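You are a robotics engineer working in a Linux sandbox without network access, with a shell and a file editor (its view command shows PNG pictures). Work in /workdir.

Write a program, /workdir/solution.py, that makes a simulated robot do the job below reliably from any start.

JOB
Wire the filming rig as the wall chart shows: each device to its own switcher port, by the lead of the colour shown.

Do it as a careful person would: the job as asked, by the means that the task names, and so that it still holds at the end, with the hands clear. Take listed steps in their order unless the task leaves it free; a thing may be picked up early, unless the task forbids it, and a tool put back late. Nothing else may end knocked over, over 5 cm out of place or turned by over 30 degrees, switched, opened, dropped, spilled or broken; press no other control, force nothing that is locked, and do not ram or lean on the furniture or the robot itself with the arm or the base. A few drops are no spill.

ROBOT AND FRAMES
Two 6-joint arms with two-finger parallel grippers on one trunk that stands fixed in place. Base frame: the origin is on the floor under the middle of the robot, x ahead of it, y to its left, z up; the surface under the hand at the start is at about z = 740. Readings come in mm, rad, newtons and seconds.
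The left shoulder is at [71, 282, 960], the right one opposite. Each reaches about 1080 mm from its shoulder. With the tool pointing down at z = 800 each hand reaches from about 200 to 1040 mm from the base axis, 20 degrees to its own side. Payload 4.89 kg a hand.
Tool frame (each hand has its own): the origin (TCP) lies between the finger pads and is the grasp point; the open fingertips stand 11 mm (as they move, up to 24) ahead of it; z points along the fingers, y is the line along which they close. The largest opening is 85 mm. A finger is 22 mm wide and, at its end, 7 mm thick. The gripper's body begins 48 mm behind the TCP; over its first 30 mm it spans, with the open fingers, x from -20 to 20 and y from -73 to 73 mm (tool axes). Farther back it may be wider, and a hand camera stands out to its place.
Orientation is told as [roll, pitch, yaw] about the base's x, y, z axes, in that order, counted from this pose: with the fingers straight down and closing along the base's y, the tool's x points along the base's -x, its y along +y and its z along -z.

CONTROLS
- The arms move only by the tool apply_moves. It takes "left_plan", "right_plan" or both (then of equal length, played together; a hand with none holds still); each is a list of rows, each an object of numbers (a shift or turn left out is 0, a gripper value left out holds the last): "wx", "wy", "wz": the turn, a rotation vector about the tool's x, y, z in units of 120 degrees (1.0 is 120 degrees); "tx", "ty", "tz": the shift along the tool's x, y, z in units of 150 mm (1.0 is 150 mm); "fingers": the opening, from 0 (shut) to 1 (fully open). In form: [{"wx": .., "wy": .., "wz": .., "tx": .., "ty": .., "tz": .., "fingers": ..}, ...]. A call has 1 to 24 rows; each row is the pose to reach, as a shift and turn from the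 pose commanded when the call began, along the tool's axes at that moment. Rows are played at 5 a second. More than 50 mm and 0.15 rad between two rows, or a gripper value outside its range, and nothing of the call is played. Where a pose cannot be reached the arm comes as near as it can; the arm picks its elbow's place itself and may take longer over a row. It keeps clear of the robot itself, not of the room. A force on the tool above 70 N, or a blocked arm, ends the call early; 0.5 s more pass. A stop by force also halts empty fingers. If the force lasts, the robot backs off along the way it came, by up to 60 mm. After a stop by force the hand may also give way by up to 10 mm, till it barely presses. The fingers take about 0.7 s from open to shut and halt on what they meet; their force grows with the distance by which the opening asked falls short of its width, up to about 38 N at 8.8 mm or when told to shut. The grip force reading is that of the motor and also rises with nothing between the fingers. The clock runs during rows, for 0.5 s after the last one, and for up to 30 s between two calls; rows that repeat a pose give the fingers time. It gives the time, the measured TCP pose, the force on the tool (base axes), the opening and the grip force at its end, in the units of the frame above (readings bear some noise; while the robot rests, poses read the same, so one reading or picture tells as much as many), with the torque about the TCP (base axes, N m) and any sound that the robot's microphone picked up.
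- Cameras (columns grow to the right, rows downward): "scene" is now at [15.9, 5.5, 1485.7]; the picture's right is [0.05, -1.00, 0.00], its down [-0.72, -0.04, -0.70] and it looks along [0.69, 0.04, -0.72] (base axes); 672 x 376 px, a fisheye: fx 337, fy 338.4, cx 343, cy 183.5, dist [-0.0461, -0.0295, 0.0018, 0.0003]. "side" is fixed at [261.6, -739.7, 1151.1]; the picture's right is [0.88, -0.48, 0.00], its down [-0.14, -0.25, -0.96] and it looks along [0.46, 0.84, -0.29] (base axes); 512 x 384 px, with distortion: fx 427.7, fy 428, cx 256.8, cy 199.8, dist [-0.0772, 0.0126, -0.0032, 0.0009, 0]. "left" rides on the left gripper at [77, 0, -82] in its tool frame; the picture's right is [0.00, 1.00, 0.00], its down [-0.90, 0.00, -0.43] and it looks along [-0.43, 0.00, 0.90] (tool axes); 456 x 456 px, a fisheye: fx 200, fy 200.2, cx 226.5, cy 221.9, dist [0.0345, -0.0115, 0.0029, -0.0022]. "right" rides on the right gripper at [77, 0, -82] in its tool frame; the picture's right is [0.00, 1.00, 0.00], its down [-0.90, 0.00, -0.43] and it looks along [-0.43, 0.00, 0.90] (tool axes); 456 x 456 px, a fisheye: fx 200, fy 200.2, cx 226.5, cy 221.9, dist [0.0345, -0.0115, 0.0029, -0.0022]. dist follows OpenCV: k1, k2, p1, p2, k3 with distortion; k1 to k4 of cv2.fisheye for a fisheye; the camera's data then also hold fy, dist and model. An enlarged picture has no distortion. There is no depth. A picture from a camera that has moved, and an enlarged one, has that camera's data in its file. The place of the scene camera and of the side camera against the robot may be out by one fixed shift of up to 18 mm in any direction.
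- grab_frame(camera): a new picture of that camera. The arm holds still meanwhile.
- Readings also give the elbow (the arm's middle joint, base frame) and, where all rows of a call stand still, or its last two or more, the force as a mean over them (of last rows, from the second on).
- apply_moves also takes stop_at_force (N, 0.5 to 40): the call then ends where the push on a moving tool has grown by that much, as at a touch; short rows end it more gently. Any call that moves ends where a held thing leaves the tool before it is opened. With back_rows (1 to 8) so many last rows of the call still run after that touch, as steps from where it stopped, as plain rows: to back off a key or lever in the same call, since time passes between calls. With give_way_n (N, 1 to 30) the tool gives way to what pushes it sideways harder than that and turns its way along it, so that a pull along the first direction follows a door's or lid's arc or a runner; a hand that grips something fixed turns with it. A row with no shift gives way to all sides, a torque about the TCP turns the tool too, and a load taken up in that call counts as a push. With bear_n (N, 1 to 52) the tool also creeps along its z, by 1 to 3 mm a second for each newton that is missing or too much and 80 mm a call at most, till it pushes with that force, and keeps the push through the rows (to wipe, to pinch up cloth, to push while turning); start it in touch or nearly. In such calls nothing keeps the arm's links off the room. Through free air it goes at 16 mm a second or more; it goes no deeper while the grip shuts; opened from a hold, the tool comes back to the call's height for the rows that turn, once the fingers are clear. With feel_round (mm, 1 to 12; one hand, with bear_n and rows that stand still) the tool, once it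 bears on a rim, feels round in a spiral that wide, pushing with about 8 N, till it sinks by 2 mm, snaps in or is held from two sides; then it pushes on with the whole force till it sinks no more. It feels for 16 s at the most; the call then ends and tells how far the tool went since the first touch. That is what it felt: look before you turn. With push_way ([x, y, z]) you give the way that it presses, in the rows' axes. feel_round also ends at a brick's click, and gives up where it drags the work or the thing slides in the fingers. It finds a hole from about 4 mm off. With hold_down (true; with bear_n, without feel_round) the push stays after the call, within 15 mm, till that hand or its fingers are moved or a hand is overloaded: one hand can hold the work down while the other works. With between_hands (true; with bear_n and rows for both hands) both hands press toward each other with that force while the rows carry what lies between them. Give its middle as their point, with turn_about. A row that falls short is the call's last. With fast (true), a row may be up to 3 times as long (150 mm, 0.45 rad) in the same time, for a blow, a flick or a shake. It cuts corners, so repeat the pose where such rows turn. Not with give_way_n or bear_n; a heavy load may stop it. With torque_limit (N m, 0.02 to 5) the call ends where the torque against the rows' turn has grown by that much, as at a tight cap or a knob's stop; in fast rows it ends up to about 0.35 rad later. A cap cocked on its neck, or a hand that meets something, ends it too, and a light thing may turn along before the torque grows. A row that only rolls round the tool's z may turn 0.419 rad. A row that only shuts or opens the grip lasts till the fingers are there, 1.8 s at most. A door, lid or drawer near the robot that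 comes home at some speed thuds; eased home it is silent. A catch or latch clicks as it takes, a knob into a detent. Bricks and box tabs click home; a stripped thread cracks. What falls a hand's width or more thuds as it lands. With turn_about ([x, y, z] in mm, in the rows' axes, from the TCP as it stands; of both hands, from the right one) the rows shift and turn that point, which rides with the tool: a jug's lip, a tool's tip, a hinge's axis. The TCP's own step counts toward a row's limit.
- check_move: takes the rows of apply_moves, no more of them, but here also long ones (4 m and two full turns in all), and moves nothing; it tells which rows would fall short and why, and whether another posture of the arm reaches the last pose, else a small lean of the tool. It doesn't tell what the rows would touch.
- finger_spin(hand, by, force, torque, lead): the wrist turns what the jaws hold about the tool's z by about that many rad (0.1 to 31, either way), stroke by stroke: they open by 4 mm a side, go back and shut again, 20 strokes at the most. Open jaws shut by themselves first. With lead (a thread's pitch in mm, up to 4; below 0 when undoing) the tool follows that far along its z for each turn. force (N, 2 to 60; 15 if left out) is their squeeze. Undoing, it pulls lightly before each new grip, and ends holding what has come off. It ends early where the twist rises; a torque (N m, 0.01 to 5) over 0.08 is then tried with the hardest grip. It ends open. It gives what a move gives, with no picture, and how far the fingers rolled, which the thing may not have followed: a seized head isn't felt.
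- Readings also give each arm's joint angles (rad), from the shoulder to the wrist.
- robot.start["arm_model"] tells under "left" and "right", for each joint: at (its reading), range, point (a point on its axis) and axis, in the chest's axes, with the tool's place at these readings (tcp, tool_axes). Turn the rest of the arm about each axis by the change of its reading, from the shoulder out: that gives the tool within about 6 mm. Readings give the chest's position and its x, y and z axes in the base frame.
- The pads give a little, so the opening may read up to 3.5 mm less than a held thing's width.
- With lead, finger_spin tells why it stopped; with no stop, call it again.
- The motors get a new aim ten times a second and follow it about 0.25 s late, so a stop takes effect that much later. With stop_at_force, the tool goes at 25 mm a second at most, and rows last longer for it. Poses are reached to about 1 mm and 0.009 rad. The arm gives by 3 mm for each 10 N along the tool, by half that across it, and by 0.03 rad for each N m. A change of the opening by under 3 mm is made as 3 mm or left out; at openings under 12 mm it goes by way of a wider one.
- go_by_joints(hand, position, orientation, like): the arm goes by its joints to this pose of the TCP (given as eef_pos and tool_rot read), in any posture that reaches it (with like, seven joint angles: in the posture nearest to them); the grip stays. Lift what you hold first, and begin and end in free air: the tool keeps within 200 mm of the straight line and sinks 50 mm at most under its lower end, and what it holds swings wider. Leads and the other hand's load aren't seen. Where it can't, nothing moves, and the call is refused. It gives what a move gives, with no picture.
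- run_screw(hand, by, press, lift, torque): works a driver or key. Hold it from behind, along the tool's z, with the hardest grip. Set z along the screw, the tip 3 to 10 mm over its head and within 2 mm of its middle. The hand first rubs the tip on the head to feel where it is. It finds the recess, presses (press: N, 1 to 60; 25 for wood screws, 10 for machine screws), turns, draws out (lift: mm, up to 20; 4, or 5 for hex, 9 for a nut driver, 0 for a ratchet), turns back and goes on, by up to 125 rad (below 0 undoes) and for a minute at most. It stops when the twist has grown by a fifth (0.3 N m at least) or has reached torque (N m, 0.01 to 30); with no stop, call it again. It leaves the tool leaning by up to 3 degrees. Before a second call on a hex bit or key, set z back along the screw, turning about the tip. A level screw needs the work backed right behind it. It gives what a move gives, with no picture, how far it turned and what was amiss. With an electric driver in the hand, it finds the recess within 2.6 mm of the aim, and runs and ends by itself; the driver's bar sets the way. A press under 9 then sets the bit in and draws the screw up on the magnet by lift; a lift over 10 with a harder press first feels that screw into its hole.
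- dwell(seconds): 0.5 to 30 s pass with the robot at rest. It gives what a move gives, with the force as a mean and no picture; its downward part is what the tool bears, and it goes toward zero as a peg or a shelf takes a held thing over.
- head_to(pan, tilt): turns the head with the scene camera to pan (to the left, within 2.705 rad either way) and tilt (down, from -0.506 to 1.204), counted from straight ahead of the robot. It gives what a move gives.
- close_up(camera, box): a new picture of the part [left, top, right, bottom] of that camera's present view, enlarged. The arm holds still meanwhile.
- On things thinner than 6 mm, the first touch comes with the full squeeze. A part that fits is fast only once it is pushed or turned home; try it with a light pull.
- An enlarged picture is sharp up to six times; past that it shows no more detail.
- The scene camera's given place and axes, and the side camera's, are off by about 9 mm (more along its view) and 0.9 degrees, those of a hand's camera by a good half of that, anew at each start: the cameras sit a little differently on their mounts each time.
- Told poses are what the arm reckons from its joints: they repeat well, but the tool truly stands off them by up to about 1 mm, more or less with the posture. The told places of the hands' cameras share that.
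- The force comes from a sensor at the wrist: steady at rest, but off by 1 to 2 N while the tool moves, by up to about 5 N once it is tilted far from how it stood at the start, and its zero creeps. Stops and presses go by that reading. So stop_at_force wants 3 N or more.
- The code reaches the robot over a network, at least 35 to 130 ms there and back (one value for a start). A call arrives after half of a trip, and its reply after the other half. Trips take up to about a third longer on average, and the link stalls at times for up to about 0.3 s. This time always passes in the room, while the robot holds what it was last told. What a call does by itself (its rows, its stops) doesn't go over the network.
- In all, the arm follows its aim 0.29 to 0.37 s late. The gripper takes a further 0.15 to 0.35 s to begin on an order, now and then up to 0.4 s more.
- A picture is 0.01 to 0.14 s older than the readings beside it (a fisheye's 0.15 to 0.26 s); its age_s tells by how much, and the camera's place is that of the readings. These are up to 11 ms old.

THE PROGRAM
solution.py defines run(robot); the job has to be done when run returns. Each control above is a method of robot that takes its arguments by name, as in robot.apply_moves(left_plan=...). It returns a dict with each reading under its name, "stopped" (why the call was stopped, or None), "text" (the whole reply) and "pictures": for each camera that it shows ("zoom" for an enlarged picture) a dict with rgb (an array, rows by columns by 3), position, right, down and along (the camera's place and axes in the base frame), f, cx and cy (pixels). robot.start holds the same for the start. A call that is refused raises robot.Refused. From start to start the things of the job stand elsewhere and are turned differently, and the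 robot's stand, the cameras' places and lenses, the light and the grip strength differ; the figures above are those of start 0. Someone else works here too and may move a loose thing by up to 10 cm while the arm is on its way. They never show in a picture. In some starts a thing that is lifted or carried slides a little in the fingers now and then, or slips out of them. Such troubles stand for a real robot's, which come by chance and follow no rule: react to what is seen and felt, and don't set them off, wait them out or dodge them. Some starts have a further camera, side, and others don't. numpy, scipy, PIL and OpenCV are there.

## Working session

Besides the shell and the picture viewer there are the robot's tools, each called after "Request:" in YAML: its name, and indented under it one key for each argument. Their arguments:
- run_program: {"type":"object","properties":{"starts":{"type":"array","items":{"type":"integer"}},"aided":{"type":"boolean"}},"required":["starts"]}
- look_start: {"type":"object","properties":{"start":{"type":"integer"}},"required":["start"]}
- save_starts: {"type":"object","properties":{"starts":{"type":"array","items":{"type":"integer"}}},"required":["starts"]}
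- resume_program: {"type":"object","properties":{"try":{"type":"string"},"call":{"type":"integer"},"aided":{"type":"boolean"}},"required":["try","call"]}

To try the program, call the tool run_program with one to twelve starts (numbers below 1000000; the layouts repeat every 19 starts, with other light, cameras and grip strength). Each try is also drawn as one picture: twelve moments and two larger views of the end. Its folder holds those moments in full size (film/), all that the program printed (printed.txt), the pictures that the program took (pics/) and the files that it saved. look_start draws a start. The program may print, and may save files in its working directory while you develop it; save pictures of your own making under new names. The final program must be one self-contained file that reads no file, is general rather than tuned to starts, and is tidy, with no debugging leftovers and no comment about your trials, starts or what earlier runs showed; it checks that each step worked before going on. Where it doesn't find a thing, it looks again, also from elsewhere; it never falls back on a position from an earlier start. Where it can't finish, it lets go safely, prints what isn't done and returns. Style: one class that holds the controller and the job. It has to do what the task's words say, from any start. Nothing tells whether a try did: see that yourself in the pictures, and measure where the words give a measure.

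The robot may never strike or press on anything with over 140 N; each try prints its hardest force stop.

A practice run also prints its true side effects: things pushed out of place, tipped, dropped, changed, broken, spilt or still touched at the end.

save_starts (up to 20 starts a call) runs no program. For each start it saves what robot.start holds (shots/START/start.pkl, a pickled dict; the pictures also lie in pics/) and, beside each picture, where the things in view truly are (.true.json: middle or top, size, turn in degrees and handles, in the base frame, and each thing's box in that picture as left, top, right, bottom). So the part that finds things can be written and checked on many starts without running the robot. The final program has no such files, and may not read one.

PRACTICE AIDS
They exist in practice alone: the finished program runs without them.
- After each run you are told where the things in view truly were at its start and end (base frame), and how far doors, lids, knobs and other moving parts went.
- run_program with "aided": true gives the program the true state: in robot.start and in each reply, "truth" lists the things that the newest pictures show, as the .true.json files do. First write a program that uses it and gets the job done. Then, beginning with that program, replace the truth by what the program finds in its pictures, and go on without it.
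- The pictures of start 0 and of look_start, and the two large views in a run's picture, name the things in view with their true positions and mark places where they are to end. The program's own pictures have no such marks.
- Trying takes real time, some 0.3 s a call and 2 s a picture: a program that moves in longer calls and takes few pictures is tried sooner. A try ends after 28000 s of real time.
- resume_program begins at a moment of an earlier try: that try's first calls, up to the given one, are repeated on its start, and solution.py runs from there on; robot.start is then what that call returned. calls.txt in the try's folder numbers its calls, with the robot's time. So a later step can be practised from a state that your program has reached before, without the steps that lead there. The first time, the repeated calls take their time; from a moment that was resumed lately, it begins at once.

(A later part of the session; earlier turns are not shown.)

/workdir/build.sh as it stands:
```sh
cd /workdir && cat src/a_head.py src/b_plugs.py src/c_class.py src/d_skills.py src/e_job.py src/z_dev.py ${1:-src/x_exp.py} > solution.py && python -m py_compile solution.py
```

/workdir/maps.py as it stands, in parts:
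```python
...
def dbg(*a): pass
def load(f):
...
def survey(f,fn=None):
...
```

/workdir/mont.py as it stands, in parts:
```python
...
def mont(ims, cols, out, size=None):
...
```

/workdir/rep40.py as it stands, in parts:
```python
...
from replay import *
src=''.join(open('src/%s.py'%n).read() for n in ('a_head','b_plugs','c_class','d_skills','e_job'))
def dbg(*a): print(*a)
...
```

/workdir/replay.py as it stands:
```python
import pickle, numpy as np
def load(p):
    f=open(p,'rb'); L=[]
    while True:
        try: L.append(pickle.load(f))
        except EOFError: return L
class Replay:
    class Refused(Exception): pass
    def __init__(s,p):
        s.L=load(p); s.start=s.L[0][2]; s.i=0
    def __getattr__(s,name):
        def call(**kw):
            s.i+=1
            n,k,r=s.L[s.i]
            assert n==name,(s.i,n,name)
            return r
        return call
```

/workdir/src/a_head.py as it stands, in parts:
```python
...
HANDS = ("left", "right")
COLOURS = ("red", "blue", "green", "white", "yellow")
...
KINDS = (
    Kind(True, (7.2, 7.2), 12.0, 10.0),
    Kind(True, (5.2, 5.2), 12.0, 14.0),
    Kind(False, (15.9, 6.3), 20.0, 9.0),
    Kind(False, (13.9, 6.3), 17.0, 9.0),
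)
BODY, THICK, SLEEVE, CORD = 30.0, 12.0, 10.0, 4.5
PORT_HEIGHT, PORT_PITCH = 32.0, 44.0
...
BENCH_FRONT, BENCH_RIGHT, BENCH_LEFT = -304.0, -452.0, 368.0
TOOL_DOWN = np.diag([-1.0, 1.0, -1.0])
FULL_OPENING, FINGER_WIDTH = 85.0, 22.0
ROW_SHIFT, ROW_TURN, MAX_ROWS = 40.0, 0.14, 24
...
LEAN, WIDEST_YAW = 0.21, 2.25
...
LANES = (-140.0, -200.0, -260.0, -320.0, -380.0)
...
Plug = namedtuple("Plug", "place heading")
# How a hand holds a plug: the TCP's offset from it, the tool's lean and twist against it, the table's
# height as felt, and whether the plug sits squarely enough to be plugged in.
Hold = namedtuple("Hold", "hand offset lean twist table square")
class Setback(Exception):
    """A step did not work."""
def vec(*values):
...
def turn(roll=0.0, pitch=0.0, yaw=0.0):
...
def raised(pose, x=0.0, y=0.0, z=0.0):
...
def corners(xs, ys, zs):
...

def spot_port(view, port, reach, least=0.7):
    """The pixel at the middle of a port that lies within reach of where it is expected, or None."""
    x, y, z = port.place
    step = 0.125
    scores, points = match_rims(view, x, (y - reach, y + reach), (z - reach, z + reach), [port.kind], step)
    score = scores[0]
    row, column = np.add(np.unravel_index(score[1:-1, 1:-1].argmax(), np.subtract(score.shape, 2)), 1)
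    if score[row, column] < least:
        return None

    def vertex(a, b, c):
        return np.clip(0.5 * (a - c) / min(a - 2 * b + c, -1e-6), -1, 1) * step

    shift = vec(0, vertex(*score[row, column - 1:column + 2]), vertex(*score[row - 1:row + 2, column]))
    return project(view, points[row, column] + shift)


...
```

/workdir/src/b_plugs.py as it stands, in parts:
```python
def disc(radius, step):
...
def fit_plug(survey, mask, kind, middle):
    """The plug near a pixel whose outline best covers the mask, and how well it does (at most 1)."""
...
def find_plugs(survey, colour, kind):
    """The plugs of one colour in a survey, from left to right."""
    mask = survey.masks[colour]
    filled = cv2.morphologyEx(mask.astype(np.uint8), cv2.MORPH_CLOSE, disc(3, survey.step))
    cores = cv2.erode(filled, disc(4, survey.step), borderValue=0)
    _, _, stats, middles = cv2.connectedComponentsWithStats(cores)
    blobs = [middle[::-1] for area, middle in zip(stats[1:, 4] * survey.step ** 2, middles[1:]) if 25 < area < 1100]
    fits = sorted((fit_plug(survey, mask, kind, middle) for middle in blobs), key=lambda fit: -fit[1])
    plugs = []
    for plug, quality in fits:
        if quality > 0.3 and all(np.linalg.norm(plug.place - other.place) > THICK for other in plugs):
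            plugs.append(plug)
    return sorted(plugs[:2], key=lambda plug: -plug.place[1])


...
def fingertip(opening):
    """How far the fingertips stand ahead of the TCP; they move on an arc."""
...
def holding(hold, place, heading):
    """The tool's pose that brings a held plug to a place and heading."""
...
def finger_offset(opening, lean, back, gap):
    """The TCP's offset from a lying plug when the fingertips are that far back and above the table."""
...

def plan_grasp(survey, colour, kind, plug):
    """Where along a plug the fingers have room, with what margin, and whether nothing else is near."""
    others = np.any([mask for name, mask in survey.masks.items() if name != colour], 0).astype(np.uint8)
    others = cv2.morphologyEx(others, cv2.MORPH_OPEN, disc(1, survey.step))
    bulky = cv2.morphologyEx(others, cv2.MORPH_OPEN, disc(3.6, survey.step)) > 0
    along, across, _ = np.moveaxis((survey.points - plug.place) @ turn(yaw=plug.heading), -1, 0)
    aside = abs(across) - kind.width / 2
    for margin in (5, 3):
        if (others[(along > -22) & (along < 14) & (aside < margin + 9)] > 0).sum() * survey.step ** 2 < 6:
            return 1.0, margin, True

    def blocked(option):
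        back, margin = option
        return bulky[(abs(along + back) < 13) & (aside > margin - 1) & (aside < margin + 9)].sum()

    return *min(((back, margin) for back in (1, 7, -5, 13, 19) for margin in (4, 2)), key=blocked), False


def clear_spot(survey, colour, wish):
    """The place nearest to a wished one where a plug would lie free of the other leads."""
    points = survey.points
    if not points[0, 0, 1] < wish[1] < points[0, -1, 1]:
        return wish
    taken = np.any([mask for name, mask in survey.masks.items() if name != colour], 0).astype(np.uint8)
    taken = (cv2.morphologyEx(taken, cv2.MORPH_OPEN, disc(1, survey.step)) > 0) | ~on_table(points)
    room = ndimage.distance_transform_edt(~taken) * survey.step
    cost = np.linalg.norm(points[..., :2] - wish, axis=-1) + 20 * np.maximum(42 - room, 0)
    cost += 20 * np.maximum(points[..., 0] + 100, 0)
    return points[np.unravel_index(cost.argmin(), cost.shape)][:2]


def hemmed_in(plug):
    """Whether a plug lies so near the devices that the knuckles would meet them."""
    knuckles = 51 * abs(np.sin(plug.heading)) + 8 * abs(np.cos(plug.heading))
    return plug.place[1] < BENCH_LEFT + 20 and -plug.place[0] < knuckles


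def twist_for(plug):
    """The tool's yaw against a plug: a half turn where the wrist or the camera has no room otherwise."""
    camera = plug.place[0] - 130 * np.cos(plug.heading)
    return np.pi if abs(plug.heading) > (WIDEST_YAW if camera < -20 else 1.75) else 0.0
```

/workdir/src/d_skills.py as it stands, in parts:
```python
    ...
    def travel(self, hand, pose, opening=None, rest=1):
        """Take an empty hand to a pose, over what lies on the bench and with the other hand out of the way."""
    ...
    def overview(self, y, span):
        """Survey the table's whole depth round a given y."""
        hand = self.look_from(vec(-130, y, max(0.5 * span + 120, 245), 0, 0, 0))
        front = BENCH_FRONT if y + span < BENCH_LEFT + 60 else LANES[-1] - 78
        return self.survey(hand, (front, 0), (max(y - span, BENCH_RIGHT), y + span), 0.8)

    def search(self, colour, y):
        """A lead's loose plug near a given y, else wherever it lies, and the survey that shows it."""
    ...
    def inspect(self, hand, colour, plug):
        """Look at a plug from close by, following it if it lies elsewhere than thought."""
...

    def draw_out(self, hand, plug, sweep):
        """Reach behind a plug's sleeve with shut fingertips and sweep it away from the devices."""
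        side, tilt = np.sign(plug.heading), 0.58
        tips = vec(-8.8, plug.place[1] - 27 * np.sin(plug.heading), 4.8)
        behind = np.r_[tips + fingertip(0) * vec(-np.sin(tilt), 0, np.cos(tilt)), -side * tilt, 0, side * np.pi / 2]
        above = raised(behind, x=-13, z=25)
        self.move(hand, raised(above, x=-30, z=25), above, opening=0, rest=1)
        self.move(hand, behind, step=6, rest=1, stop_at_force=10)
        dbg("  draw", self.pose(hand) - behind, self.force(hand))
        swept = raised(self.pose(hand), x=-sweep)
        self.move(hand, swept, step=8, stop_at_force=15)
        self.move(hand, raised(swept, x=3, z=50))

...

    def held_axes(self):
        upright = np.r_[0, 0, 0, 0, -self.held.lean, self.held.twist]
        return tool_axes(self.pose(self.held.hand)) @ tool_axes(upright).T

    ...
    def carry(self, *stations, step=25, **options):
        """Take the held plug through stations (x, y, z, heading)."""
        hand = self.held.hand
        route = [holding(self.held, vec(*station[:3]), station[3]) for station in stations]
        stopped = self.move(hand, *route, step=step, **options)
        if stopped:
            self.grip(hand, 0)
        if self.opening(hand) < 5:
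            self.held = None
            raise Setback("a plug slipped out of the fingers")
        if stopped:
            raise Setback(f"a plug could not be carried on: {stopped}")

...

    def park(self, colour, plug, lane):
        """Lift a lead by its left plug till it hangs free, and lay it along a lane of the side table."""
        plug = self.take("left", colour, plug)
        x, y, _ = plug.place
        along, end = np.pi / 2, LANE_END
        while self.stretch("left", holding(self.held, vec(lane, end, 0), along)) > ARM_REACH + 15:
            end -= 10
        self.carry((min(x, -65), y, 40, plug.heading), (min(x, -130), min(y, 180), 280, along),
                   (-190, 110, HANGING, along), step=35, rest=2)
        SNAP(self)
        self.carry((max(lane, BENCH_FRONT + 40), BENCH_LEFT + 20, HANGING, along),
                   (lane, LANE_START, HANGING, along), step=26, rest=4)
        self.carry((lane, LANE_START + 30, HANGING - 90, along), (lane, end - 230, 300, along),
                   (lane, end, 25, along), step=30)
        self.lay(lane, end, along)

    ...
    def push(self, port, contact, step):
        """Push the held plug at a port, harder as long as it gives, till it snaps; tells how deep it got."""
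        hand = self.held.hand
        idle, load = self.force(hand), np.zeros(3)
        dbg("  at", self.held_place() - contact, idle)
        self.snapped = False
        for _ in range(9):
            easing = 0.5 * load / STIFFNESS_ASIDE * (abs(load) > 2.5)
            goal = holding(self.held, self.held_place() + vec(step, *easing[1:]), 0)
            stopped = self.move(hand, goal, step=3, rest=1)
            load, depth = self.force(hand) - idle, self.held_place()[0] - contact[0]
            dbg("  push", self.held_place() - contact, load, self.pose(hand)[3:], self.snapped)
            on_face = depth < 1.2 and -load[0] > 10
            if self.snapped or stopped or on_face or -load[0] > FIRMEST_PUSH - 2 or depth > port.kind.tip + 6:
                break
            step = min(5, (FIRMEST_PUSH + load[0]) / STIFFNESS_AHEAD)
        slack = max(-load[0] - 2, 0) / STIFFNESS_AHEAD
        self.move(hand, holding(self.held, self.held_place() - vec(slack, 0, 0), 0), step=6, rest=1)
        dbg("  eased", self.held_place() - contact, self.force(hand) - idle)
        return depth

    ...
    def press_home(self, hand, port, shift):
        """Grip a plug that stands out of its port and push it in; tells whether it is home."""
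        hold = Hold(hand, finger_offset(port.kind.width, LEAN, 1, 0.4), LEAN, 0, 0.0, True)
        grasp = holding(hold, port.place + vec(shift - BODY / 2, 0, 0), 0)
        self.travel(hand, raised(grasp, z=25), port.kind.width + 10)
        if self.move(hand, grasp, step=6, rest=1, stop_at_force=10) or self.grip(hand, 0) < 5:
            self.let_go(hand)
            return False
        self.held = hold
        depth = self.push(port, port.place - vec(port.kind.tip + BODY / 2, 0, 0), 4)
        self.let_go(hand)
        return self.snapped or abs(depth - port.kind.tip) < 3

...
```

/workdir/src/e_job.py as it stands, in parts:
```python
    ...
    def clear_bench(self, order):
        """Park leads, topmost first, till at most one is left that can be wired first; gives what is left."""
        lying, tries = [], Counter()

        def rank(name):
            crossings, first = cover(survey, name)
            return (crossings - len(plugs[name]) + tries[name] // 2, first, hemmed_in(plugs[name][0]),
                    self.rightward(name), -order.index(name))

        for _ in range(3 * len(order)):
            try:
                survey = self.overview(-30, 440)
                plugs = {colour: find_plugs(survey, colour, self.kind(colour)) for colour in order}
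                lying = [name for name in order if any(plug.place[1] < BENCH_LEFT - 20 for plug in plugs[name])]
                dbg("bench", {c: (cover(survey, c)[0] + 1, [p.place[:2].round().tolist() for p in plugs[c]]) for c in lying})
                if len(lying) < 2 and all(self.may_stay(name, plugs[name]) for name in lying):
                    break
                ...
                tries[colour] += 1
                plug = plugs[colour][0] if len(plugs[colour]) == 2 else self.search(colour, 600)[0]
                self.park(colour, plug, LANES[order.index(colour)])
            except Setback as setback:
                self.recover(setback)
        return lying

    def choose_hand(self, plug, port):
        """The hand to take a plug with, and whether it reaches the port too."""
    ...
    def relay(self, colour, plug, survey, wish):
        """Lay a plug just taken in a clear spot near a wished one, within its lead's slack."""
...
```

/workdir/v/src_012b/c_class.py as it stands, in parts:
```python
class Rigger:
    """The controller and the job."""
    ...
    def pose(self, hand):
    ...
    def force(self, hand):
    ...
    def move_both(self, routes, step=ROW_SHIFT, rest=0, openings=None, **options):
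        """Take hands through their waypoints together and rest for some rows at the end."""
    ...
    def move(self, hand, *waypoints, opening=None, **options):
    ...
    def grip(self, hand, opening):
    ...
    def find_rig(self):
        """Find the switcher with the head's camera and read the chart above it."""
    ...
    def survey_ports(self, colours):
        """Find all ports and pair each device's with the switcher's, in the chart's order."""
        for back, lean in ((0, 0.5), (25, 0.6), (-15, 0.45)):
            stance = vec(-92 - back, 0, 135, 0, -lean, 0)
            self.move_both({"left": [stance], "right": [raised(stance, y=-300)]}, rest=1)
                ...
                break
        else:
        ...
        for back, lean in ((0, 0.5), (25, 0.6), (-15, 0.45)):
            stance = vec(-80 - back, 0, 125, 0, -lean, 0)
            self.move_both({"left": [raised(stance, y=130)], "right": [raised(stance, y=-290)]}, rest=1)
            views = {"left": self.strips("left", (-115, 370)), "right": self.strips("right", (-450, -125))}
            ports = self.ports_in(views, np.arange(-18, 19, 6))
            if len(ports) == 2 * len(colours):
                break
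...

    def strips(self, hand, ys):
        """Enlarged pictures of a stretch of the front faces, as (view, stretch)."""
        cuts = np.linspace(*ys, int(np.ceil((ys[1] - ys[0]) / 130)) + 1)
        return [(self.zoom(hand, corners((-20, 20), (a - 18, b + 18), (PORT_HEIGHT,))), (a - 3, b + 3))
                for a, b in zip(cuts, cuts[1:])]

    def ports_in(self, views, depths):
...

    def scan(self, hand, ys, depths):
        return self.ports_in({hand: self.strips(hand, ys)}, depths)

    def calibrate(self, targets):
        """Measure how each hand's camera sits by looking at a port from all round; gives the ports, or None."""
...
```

View /workdir/v/g.png

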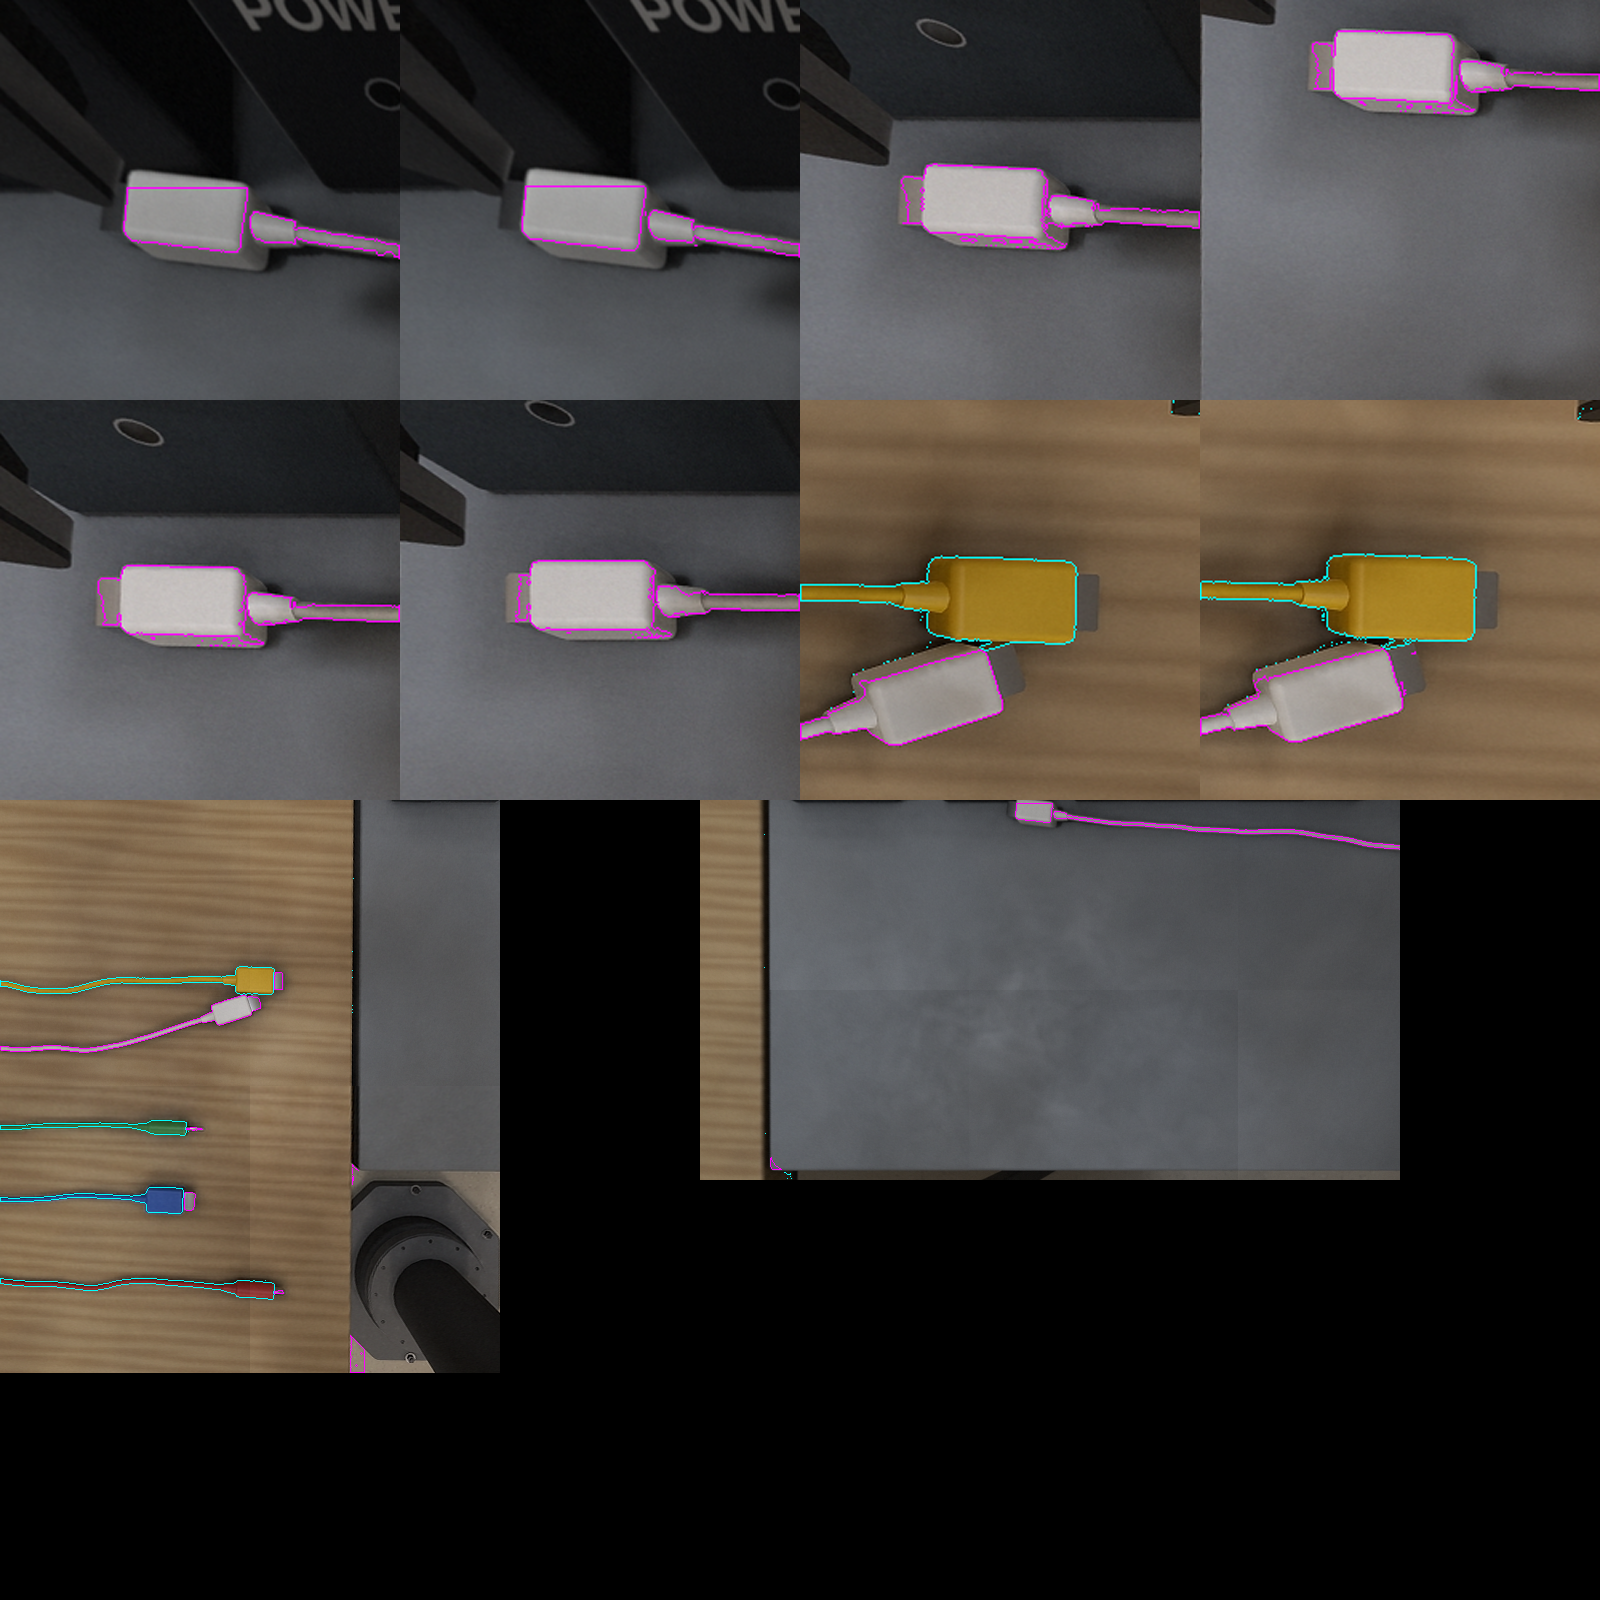

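```bash
cd /workdir && sed -i 's/(x > BENCH_FRONT) \& (x < -3) \& (y > BENCH_RIGHT)/(x > BENCH_FRONT) \& (x < 4) \& (y > BENCH_RIGHT)/' src/b_plugs.py && grep -n "x < 4" src/b_plugs.py && cat > qual.py <<'EOF'
from maps import *
import sys,hashlib
from multiprocessing import Pool
K={'yellow':KINDS[2],'white':KINDS[3],'green':KINDS[1],'blue':KINDS[2],'red':KINDS[0]}
def one(f):
    sv,rgb=survey(f)
    if sv.points[0,0,2]>7: return []
    out=[]
    for c in K:
        mask=sv.masks[c]
        filled = cv2.morphologyEx(mask.astype(np.uint8), cv2.MORPH_CLOSE, disc(3, sv.step))
        cores = cv2.erode(filled, disc(4, sv.step), borderValue=0)
        _, _, stats, middles = cv2.connectedComponentsWithStats(cores)
        for a,m in zip(stats[1:,4]*sv.step**2,middles[1:]):
            if 25<a<1100:
                p,q=fit_plug(sv,mask,K[c],m[::-1])
                edge=min(m[0],m[1],mask.shape[1]-m[0],mask.shape[0]-m[1])*sv.step
                out.append((f,c,sv.step,q,a,p.place,p.heading,edge,m))
    return out
if __name__=='__main__':
    fs=[]
    for d in sorted(glob.glob('runs/01[123]_*')):
        L=sorted(glob.glob(d+'/keep/*_raw.png'),key=lambda f:int(f.split('/')[-1].split('_')[0]))
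        fs+=L[:36]
    with Pool(2) as P: R=sum(P.map(one,fs),[])
    pickle.dump(R,open('/tmp/qual.pkl','wb'))
EOF
time OMP_NUM_THREADS=1 python qual.py; python - <<'EOF'
import pickle,numpy as np,cv2,mont
R=pickle.load(open('/tmp/qual.pkl','rb'))
for st in (0.4,0.8):
    for c in ('white','yellow','red','green','blue'):
        q=[r[3] for r in R if r[2]==st and r[1]==c and r[7]>15]
        print(st,c,len(q),np.percentile(q,[0,1,5,25,50,100]).round(2))
low=sorted([r for r in R if r[3]<0.45 and r[7]>15],key=lambda r:r[3])
print(len(low))
ims=[]
for r in low[::max(1,len(low)//60)][:60]:
    im=cv2.imread(r[0].replace('raw','map')); H,W=im.shape[:2]; k=int(36/r[2])
    im=cv2.copyMakeBorder(im,k,k,k,k,0); x,y=int(W-1-r[8][0])+k,int(H-1-r[8][1])+k
    im=cv2.resize(im[y-k:y+k,x-k:x+k],(160,160))
    cv2.putText(im,'%s %.2f %s'%(r[1][0],r[3],r[2]),(2,14),0,0.45,(255,255,255),1); cv2.putText(im,r[0][6:].replace('_start',':').replace('/keep/',':')[:-8],(2,156),0,0.45,(255,255,255),1)
    ims.append(im)
mont.mont(ims,10,'v/g.png')
EOF
```

```text
133:    return (y > BENCH_LEFT) | ((x > BENCH_FRONT) & (x < 4) & (y > BENCH_RIGHT))
0.4 white 157 [0.19 0.37 0.38 0.58 0.65 0.85]
0.4 yellow 67 [0.77 0.77 0.8  0.82 0.85 0.9 ]
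0.4 red 39 [0.8  0.8  0.82 0.84 0.85 0.9 ]
0.4 green 56 [0.71 0.73 0.77 0.81 0.85 0.91]
0.4 blue 68 [0.64 0.65 0.67 0.75 0.76 0.84]
0.8 white 276 [-0.39  0.16  0.4   0.59  0.65  0.86]
0.8 yellow 247 [0.65 0.68 0.73 0.76 0.79 0.89]
0.8 red 201 [0.65 0.67 0.69 0.75 0.78 0.86]
0.8 green 189 [0.39 0.41 0.5  0.62 0.73 0.82]
0.8 blue 199 [0.18 0.47 0.49 0.56 0.71 0.81]
37
real	1m9.734s
user	2m15.545s
sys	0m0.474s
```

View /workdir/v/g.png

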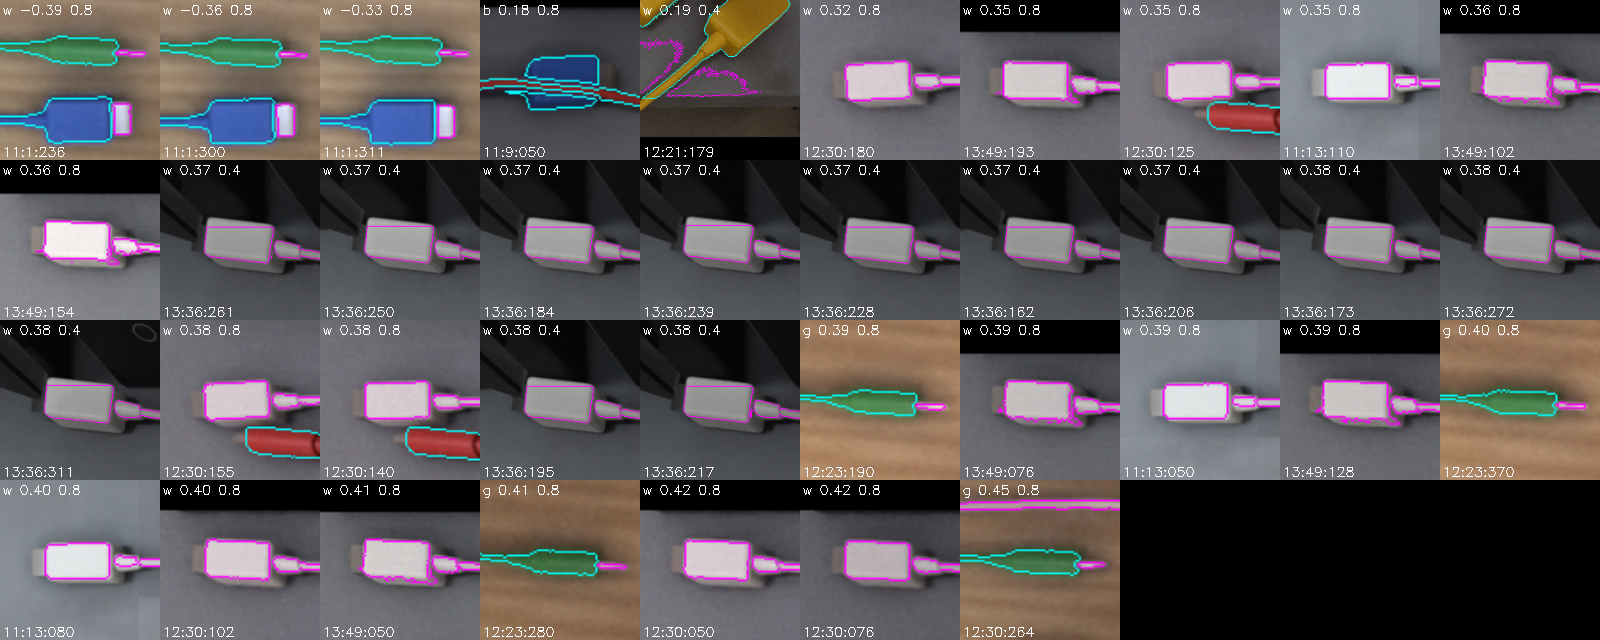

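```bash
cd /workdir && cat > ed.py <<'EOF'
def sub(p, old, new):
    s=open(p).read()
    assert s.count(old)==1,(p,old,s.count(old))
    open(p,'w').write(s.replace(old,new))
def between(p,a,b,new):
    s=open(p).read()
    i=s.index(a); j=s.index(b,i) if b else len(s)
    open(p,'w').write(s[:i]+new+s[j:])
A,B,C,D,E=['src/%s.py'%n for n in ('a_head','b_plugs','c_class','d_skills','e_job')]
EOF
python - <<'EOF'
from ed import *
sub(B,'quality > 0.3','quality > 0.2')
sub(A,'''def spot_port(''','''def switcher_ports(row):
    """The evenly spaced ports of the switcher in a row of ports, or None."""
    for ports in zip(*(row[first:] for first in range(len(COLOURS)))):
        if abs(np.diff([port.place[1] for port in ports]) + PORT_PITCH).max() < 9:
            return ports
    return None


def spot_port(''')
sub(A,'''# How a hand holds a plug''','''# A way to grip a plug: how far behind its middle, its width there, the fingers' play, and whether it lies free.
Grasp = namedtuple("Grasp", "back width margin free")
# How a hand holds a plug''')
sub(A,'FULL_OPENING, FINGER_WIDTH = 85.0, 22.0','FULL_OPENING, EMPTY, FINGER_WIDTH = 85.0, 3.0, 22.0')
between(C,'        for back, lean in ((0, 0.5), (25, 0.6), (-15, 0.45)):\n            stance = vec(-92','        else:','''        for back, lean in ((0, 0.5), (25, 0.6), (50, 0.6)):
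            stance, depths = vec(-105 - back, 0, 135, 0, -lean, 0), np.arange(-84, 85, 7)
            self.move_both({"left": [stance], "right": [raised(stance, y=-300)]}, rest=1)
            row = switcher_ports(self.ports_in({"left": self.strips("left", (-150, 150), depths)}, depths))
            if row:
                break
''')
sub(C,'''            stance = vec(-80 - back, 0, 125, 0, -lean, 0)
''','''            stance, depths = vec(-80 - back, 0, 125, 0, -lean, 0), np.arange(-30, 31, 6)
''')
sub(C,'''            views = {"left": self.strips("left", (-115, 370)), "right": self.strips("right", (-450, -125))}
            ports = self.ports_in(views, np.arange(-18, 19, 6))
''','''            views = {hand: self.strips(hand, ys, depths) for hand, ys in zip(HANDS, ((-115, 370), (-450, -125)))}
            ports = self.ports_in(views, depths)
''')
sub(C,'def strips(self, hand, ys):','def strips(self, hand, ys, depths):')
sub(C,'corners((-20, 20), (a - 18','corners(depths, (a - 18')
sub(C,'''    def scan(self, hand, ys, depths):
        return self.ports_in({hand: self.strips(hand, ys)}, depths)

''','')
sub(C,'''        self.snapped = False
''','''        self.snapped = False
        self.failed_grasps = 0
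''')
between(B,'def plan_grasp(','def clear_spot(','''def plan_grasps(survey, colour, kind, plug):
    """Ways to grip a plug, the one with the most room for the fingers first."""
    others = np.any([mask for name, mask in survey.masks.items() if name != colour], 0).astype(np.uint8)
    others = cv2.morphologyEx(others, cv2.MORPH_OPEN, disc(1, survey.step))
    bulky = cv2.morphologyEx(others, cv2.MORPH_OPEN, disc(3.6, survey.step))
    along, across, _ = np.moveaxis((survey.points - plug.place) @ turn(yaw=plug.heading), -1, 0)

    def overlap(mask, grasp, length):
        under = (abs(along + grasp.back + length - 13) < length) & (abs(across) < grasp.width / 2 + grasp.margin + 9)
        return mask[under].sum() * survey.step ** 2

    def blocked(grasp):
        return overlap(bulky, grasp, 13)

    free = [Grasp(1, kind.width, margin, True) for margin in (5, 3)]
    by_body = sorted((Grasp(back, kind.width, margin, False) for back in (1, 7, -5, 13, 19) for margin in (4, 2)),
                     key=blocked)
    by_sleeve = Grasp(29, 8, 3, False)
    return ([grasp for grasp in free if overlap(others, grasp, 17) < 6][:1]
            + sorted([by_body[0], by_sleeve], key=blocked) + by_body[2:5:2])


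''')
between(B,'def hemmed_in(','def twist_for(','''def room_lacking(plug):
    """By how much a plug lies too near the devices for the gripper's knuckles."""
    knuckles = 51 * abs(np.sin(plug.heading)) + 8 * abs(np.cos(plug.heading))
    return knuckles + plug.place[0] if plug.place[1] < BENCH_LEFT + 20 else -np.inf


def hemmed_in(plug):
    return room_lacking(plug) > -4


def hook_point(survey, colour, plug):
    """The place on a plug's cord, as near it as can be, where fingertips fit between cord and devices."""
    mask = cv2.morphologyEx(survey.masks[colour].astype(np.uint8), cv2.MORPH_OPEN, np.ones((3, 3))) > 0
    xs, ys = np.where(mask, survey.points[..., 0], -np.inf).max(0), survey.points[0, :, 1]
    xs = ndimage.maximum_filter1d(xs, int(FINGER_WIDTH / survey.step))
    behind = (plug.place[1] - ys) * np.sign(plug.heading)
    cost = np.where((behind > 31) & np.isfinite(xs), behind + 40 * np.maximum(xs + 19, 0), np.inf)
    if not np.isfinite(cost).any():
        raise Setback(f"the {colour} cord is not to be seen")
    return xs[cost.argmin()], ys[cost.argmin()]


''')
sub(D,'return self.survey(hand, (front, 0),','return self.survey(hand, (front, 5),')
between(D,'    def draw_out(','    def held_axes(','''    def sweep(self, hand, x, y, distance, side):
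        """Reach behind a cord with shut fingertips and sweep it away from the devices."""
        tilt = 0.58
        tips = vec(min(x + 16, -8.8), y, 4.8)
        behind = np.r_[tips + fingertip(0) * vec(-np.sin(tilt), 0, np.cos(tilt)), -side * tilt, 0, side * np.pi / 2]
        self.travel(hand, raised(behind, x=-50, z=55), opening=0)
        self.move(hand, raised(behind, x=-13, z=25), behind, step=6, rest=1, stop_at_force=10)
        dbg("  draw", x, y, distance, self.pose(hand) - behind, self.force(hand))
        swept = raised(self.pose(hand), x=x + 12 - distance - tips[0])
        self.move(hand, swept, step=8, stop_at_force=15)
        self.move(hand, raised(swept, x=3, z=50))

    def draw_out(self, hand, colour, plug):
        """Sweep a lead away from the devices till there is room to grip its plug."""
        for attempt in range(5):
            plug, survey = self.search(colour, plug.place[1])
            dbg("  hemmed?", plug.place, np.degrees(plug.heading), room_lacking(plug))
            if not hemmed_in(plug):
                return plug
            x, y = hook_point(survey, colour, plug)
            leverage = 0.7 + abs(y - plug.place[1]) / 100
            self.sweep(hand, x, y, (room_lacking(plug) + 7 + 3 * attempt) * leverage, np.sign(plug.heading))
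        raise Setback(f"the {colour} plug could not be drawn away from the devices")

    def take(self, hand, colour, plug):
        """Grip a plug by its sides: down to the table where it lies free, else above the cords near it."""
        plug, survey = self.inspect(hand, colour, self.draw_out(hand, colour, plug) if hemmed_in(plug) else plug)
        if room_lacking(plug) > 0:
            raise Setback(f"the {colour} plug lies too near the devices")
        kind, twist = self.kind(colour), twist_for(plug)
        grasps = plan_grasps(survey, colour, kind, plug)
        back, width, margin, free = grasps[self.failed_grasps % len(grasps)]
        square = free and not twist
        lean, opening = LEAN if square else 0.0, width + 2 * margin
        gap = 0.4 if square else CORD - (1.0 if width <= THICK else 0.0)
        hold = Hold(hand, finger_offset(width, lean, back, gap), lean, twist, 0.0, square)
        grasp = holding(hold, plug.place, plug.heading)
        self.move(hand, raised(grasp, z=22), opening=opening, rest=1)
        touch = grasp.copy()
        if square:
            touch[2] = THICK / 2 + finger_offset(opening, lean, back, -2)[2]
        stopped = self.move(hand, touch, step=6, rest=1, stop_at_force=28)
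        short = self.pose(hand)[2] - touch[2]
        dbg("  take", colour, hand, plug.place, np.degrees(plug.heading), back, margin, square, "short", short, self.force(hand))
        self.failed_grasps += 1
        if short > 4.5:
            raise Setback(f"the fingers landed on something beside the {colour} plug")
        table = short - 2 if square else 0.0
        if square:
            self.move(hand, raised(grasp, z=table if stopped else table + short))
        gripped = self.grip(hand, 0)
        offset = (self.pose(hand)[:3] - plug.place - vec(0, 0, table)) @ turn(yaw=plug.heading) * vec(1, 0, 1)
        dbg("  grip", gripped, offset, hold.offset, table, self.force(hand))
        if gripped < EMPTY:
            raise Setback(f"the fingers missed the {colour} plug")
        self.held = hold._replace(offset=offset, table=table, square=square and -1.5 < gripped - width < 0.8)
        self.failed_grasps = 0
        return plug

''')
sub(D,'if self.opening(hand) < 5:','if self.opening(hand) < EMPTY:')
sub(D,'self.grip(hand, 0) < 5:','self.grip(hand, 0) < EMPTY:')
sub(D,'''        """Lift a lead by its left plug till it hangs free, and lay it along a lane of the side table."""
        plug = self.take("left", colour, plug)
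''','''        """Lift a lead by the plug just taken till it hangs free, and lay it along a lane of the side table."""
''')
sub(D,'def park(self, colour, plug, lane):','def park(self, plug, lane):')
sub(E,'''                plug = plugs[colour][0] if len(plugs[colour]) == 2 else self.search(colour, 600)[0]
                self.park(colour, plug, LANES[order.index(colour)])
''','''                plug = plugs[colour][0] if len(plugs[colour]) == 2 else self.search(colour, 600)[0]
                plug = self.take("left", colour, plug)
                if self.opening("left") > THICK - 2.5:
                    self.park(plug, LANES[order.index(colour)])
                else:
                    self.relay(colour, plug, survey, plug.place[:2])
''')
EOF
sh build.sh; cat > ptest.py <<'EOF'
from maps import *
import re,sys
K={'yellow':KINDS[2],'white':KINDS[3],'green':KINDS[1],'blue':KINDS[2],'red':KINDS[0]}
n=0
for d in sorted(glob.glob('runs/01[123]_*')):
    raws=sorted(int(f.split('/')[-1].split('_')[0]) for f in glob.glob(d+'/keep/*_raw.png'))
    k=0
    for l in open(d+'/dbg.txt'):
        m=re.match(r'\[(\d+) .*take (\w+) \w+ \[(.*?)\] (\S+) (\S+) (\S+) (\w+) short (\S+)',l)
        if not m: continue
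        k+=1
        if k>16: break
        f=d+'/keep/%03d_raw.png'%max(r for r in raws if r<int(m[1]))
        sv,_=survey(f); plug=Plug(np.array(m[3].split(),float),np.radians(float(m[4])))
        G=plan_grasps(sv,m[2],K[m[2]],plug); n+=1
        if not G[0].free or G[0].margin!=5 or m[7]!='True' or m[6]!='5': print(f[5:],m[2],'was',m[5],m[6],m[7],m[8],'now',[(g.back,g.margin) for g in G],G[0].free)
print(n)
for f in ('013_start36/keep/160','013_start49/keep/154','013_start42/keep/153','011_start7/keep/080'):
    sv,_=survey('runs/%s_raw.png'%f)
    for c in K:
        for p in find_plugs(sv,c,K[c]):
            if hemmed_in(p): print(f,c,p.place.round(),round(np.degrees(p.heading)),round(room_lacking(p)),np.round(hook_point(sv,c,p)))
EOF
python ptest.py
```

```text
011_start13/keep/142_raw.png yellow was 1 4 False -0.023 now [(1, 4), (29, 3), (7, 4), (-5, 4)] False
011_start7/keep/090_raw.png white was 1 4 False 0.079 now [(1, 4), (29, 3), (7, 4), (-5, 4)] False
011_start9/keep/052_raw.png red was 19 2 False 2.002 now [(29, 3), (19, 2), (13, 2), (7, 2)] False
011_start9/keep/362_raw.png blue was 1 4 False -0.123 now [(1, 4), (29, 3), (7, 4), (13, 4)] False
011_start9/keep/449_raw.png red was 1.0 5 False -0.698 now [(1, 5), (1, 4), (29, 3), (7, 4), (-5, 4)] True
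012_start21/keep/084_raw.png white was 1 4 False -0.821 now [(1, 4), (29, 3), (7, 4), (-5, 4)] False
012_start21/keep/179_raw.png yellow was 1 4 False -0.323 now [(-5, 4), (29, 3), (1, 4), (7, 2)] False
012_start22/keep/334_raw.png blue was 1.0 3 True 2.418 now [(1, 3), (1, 4), (29, 3), (7, 4), (-5, 4)] True
012_start23/keep/084_raw.png green was 1 4 False -0.098 now [(1, 3), (1, 4), (29, 3), (7, 4), (-5, 4)] True
012_start23/keep/427_raw.png blue was 1 4 False -0.023 now [(1, 4), (29, 3), (7, 4), (-5, 4)] False
012_start25/keep/440_raw.png blue was 1.0 5 True 2.312 now [(1, 4), (29, 3), (7, 4), (-5, 4)] False
012_start29/keep/104_raw.png white was 1 4 False -0.221 now [(1, 4), (29, 3), (7, 4), (-5, 4)] False
012_start30/keep/112_raw.png white was -5 4 False 6.379 now [(-5, 2), (29, 3), (1, 2), (7, 2)] False
012_start30/keep/127_raw.png red was 7 4 False 4.502 now [(19, 4), (29, 3), (13, 2), (7, 2)] False
012_start30/keep/142_raw.png white was -5 2 False 4.779 now [(29, 3), (-5, 2), (1, 2), (7, 2)] False
012_start30/keep/157_raw.png red was 7 4 False -0.298 now [(19, 4), (29, 3), (13, 2), (7, 2)] False
012_start31/keep/463_raw.png red was 1.0 5 False -0.498 now [(1, 5), (1, 4), (29, 3), (7, 4), (-5, 4)] True
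012_start34/keep/078_raw.png blue was 1 4 False -0.323 now [(1, 4), (29, 3), (7, 4), (-5, 4)] False
013_start37/keep/052_raw.png white was 1 4 False -0.921 now [(1, 4), (29, 3), (7, 4), (-5, 4)] False
013_start42/keep/052_raw.png green was 1 4 False 0.002 now [(1, 3), (1, 4), (29, 3), (7, 4), (-5, 4)] True
013_start42/keep/192_raw.png yellow was -5 2 False 6.877 now [(29, 3), (-5, 2), (19, 2), (7, 2)] False
013_start42/keep/203_raw.png yellow was -5 2 False 6.977 now [(29, 3), (-5, 2), (19, 2), (7, 2)] False
013_start42/keep/214_raw.png yellow was -5 2 False 6.977 now [(29, 3), (-5, 2), (19, 2), (7, 2)] False
013_start42/keep/225_raw.png yellow was -5 2 False 6.777 now [(29, 3), (-5, 2), (19, 2), (7, 2)] False
013_start42/keep/236_raw.png yellow was -5 2 False 7.077 now [(29, 3), (-5, 2), (19, 2), (7, 2)] False
013_start42/keep/247_raw.png yellow was -5 2 False 6.977 now [(29, 3), (-5, 2), (19, 2), (7, 2)] False
013_start42/keep/258_raw.png yellow was -5 2 False 6.777 now [(29, 3), (-5, 2), (19, 2), (7, 2)] False
013_start42/keep/269_raw.png yellow was -5 2 False 6.977 now [(29, 3), (-5, 2), (19, 2), (7, 2)] False
013_start42/keep/298_raw.png yellow was -5 2 False 6.977 now [(29, 3), (-5, 2), (19, 2), (7, 2)] False
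013_start42/keep/327_raw.png yellow was -5 2 False 6.977 now [(29, 3), (-5, 2), (19, 2), (7, 2)] False
013_start42/keep/356_raw.png yellow was -5 2 False 6.877 now [(29, 3), (-5, 2), (-5, 4), (7, 2)] False
332
013_start36/keep/160 white [ -6. 144.   6.] 75 45 [-19.  44.]
013_start36/keep/160 white [ -29. -386.    6.] -88 23 [ -26. -354.]
013_start49/keep/154 white [-23. 313.   6.] 85 29 [-22. 282.]
013_start49/keep/154 white [ -46. -212.    6.] -92 5 [ -43. -181.]
013_start42/keep/153 blue [-43. 245.   6.] 93 8 [-38. 214.]
013_start42/keep/153 blue [ -39. -206.    6.] -87 12 [ -38. -175.]
011_start7/keep/080 white [-24. 250.   6.] 81 28 [-24. 218.]
011_start7/keep/080 blue [ -33. -130.    6.] -86 18 [-31. -98.]
```

```bash
cd /workdir && cat src/x_exp.py && python - <<'EOF'
from replay import *
src=''.join(open('src/%s.py'%n).read() for n in ('a_head','b_plugs','c_class','d_skills','e_job'))
def dbg(*a): print(*a)
exec(src)
import time
r=Replay('runs/013_start40/log.pkl'); g=Rigger(r); g.find_rig()
g.move_both({"left": [vec(-92,0,135,0,-.5,0)], "right": [vec(-92,-300,135,0,-.5,0)]}, rest=1)
d=np.arange(-84,85,7); t=time.time()
row=switcher_ports(g.ports_in({'left':g.strips('left',(-130,130),d)},d)); print([p.place.round() for p in row],time.time()-t)
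EOF
```

```text
def run(robot):
    t=time.time()
    Rigger(Rec(robot)).run()
    dbg("real", time.time()-t)
[array([-48.,  73.,  32.]), array([-49.,  27.,  32.]), array([-50., -21.,  32.]), array([-51., -67.,  32.]), array([ -51., -114.,   32.])] 0.8679640293121338
```

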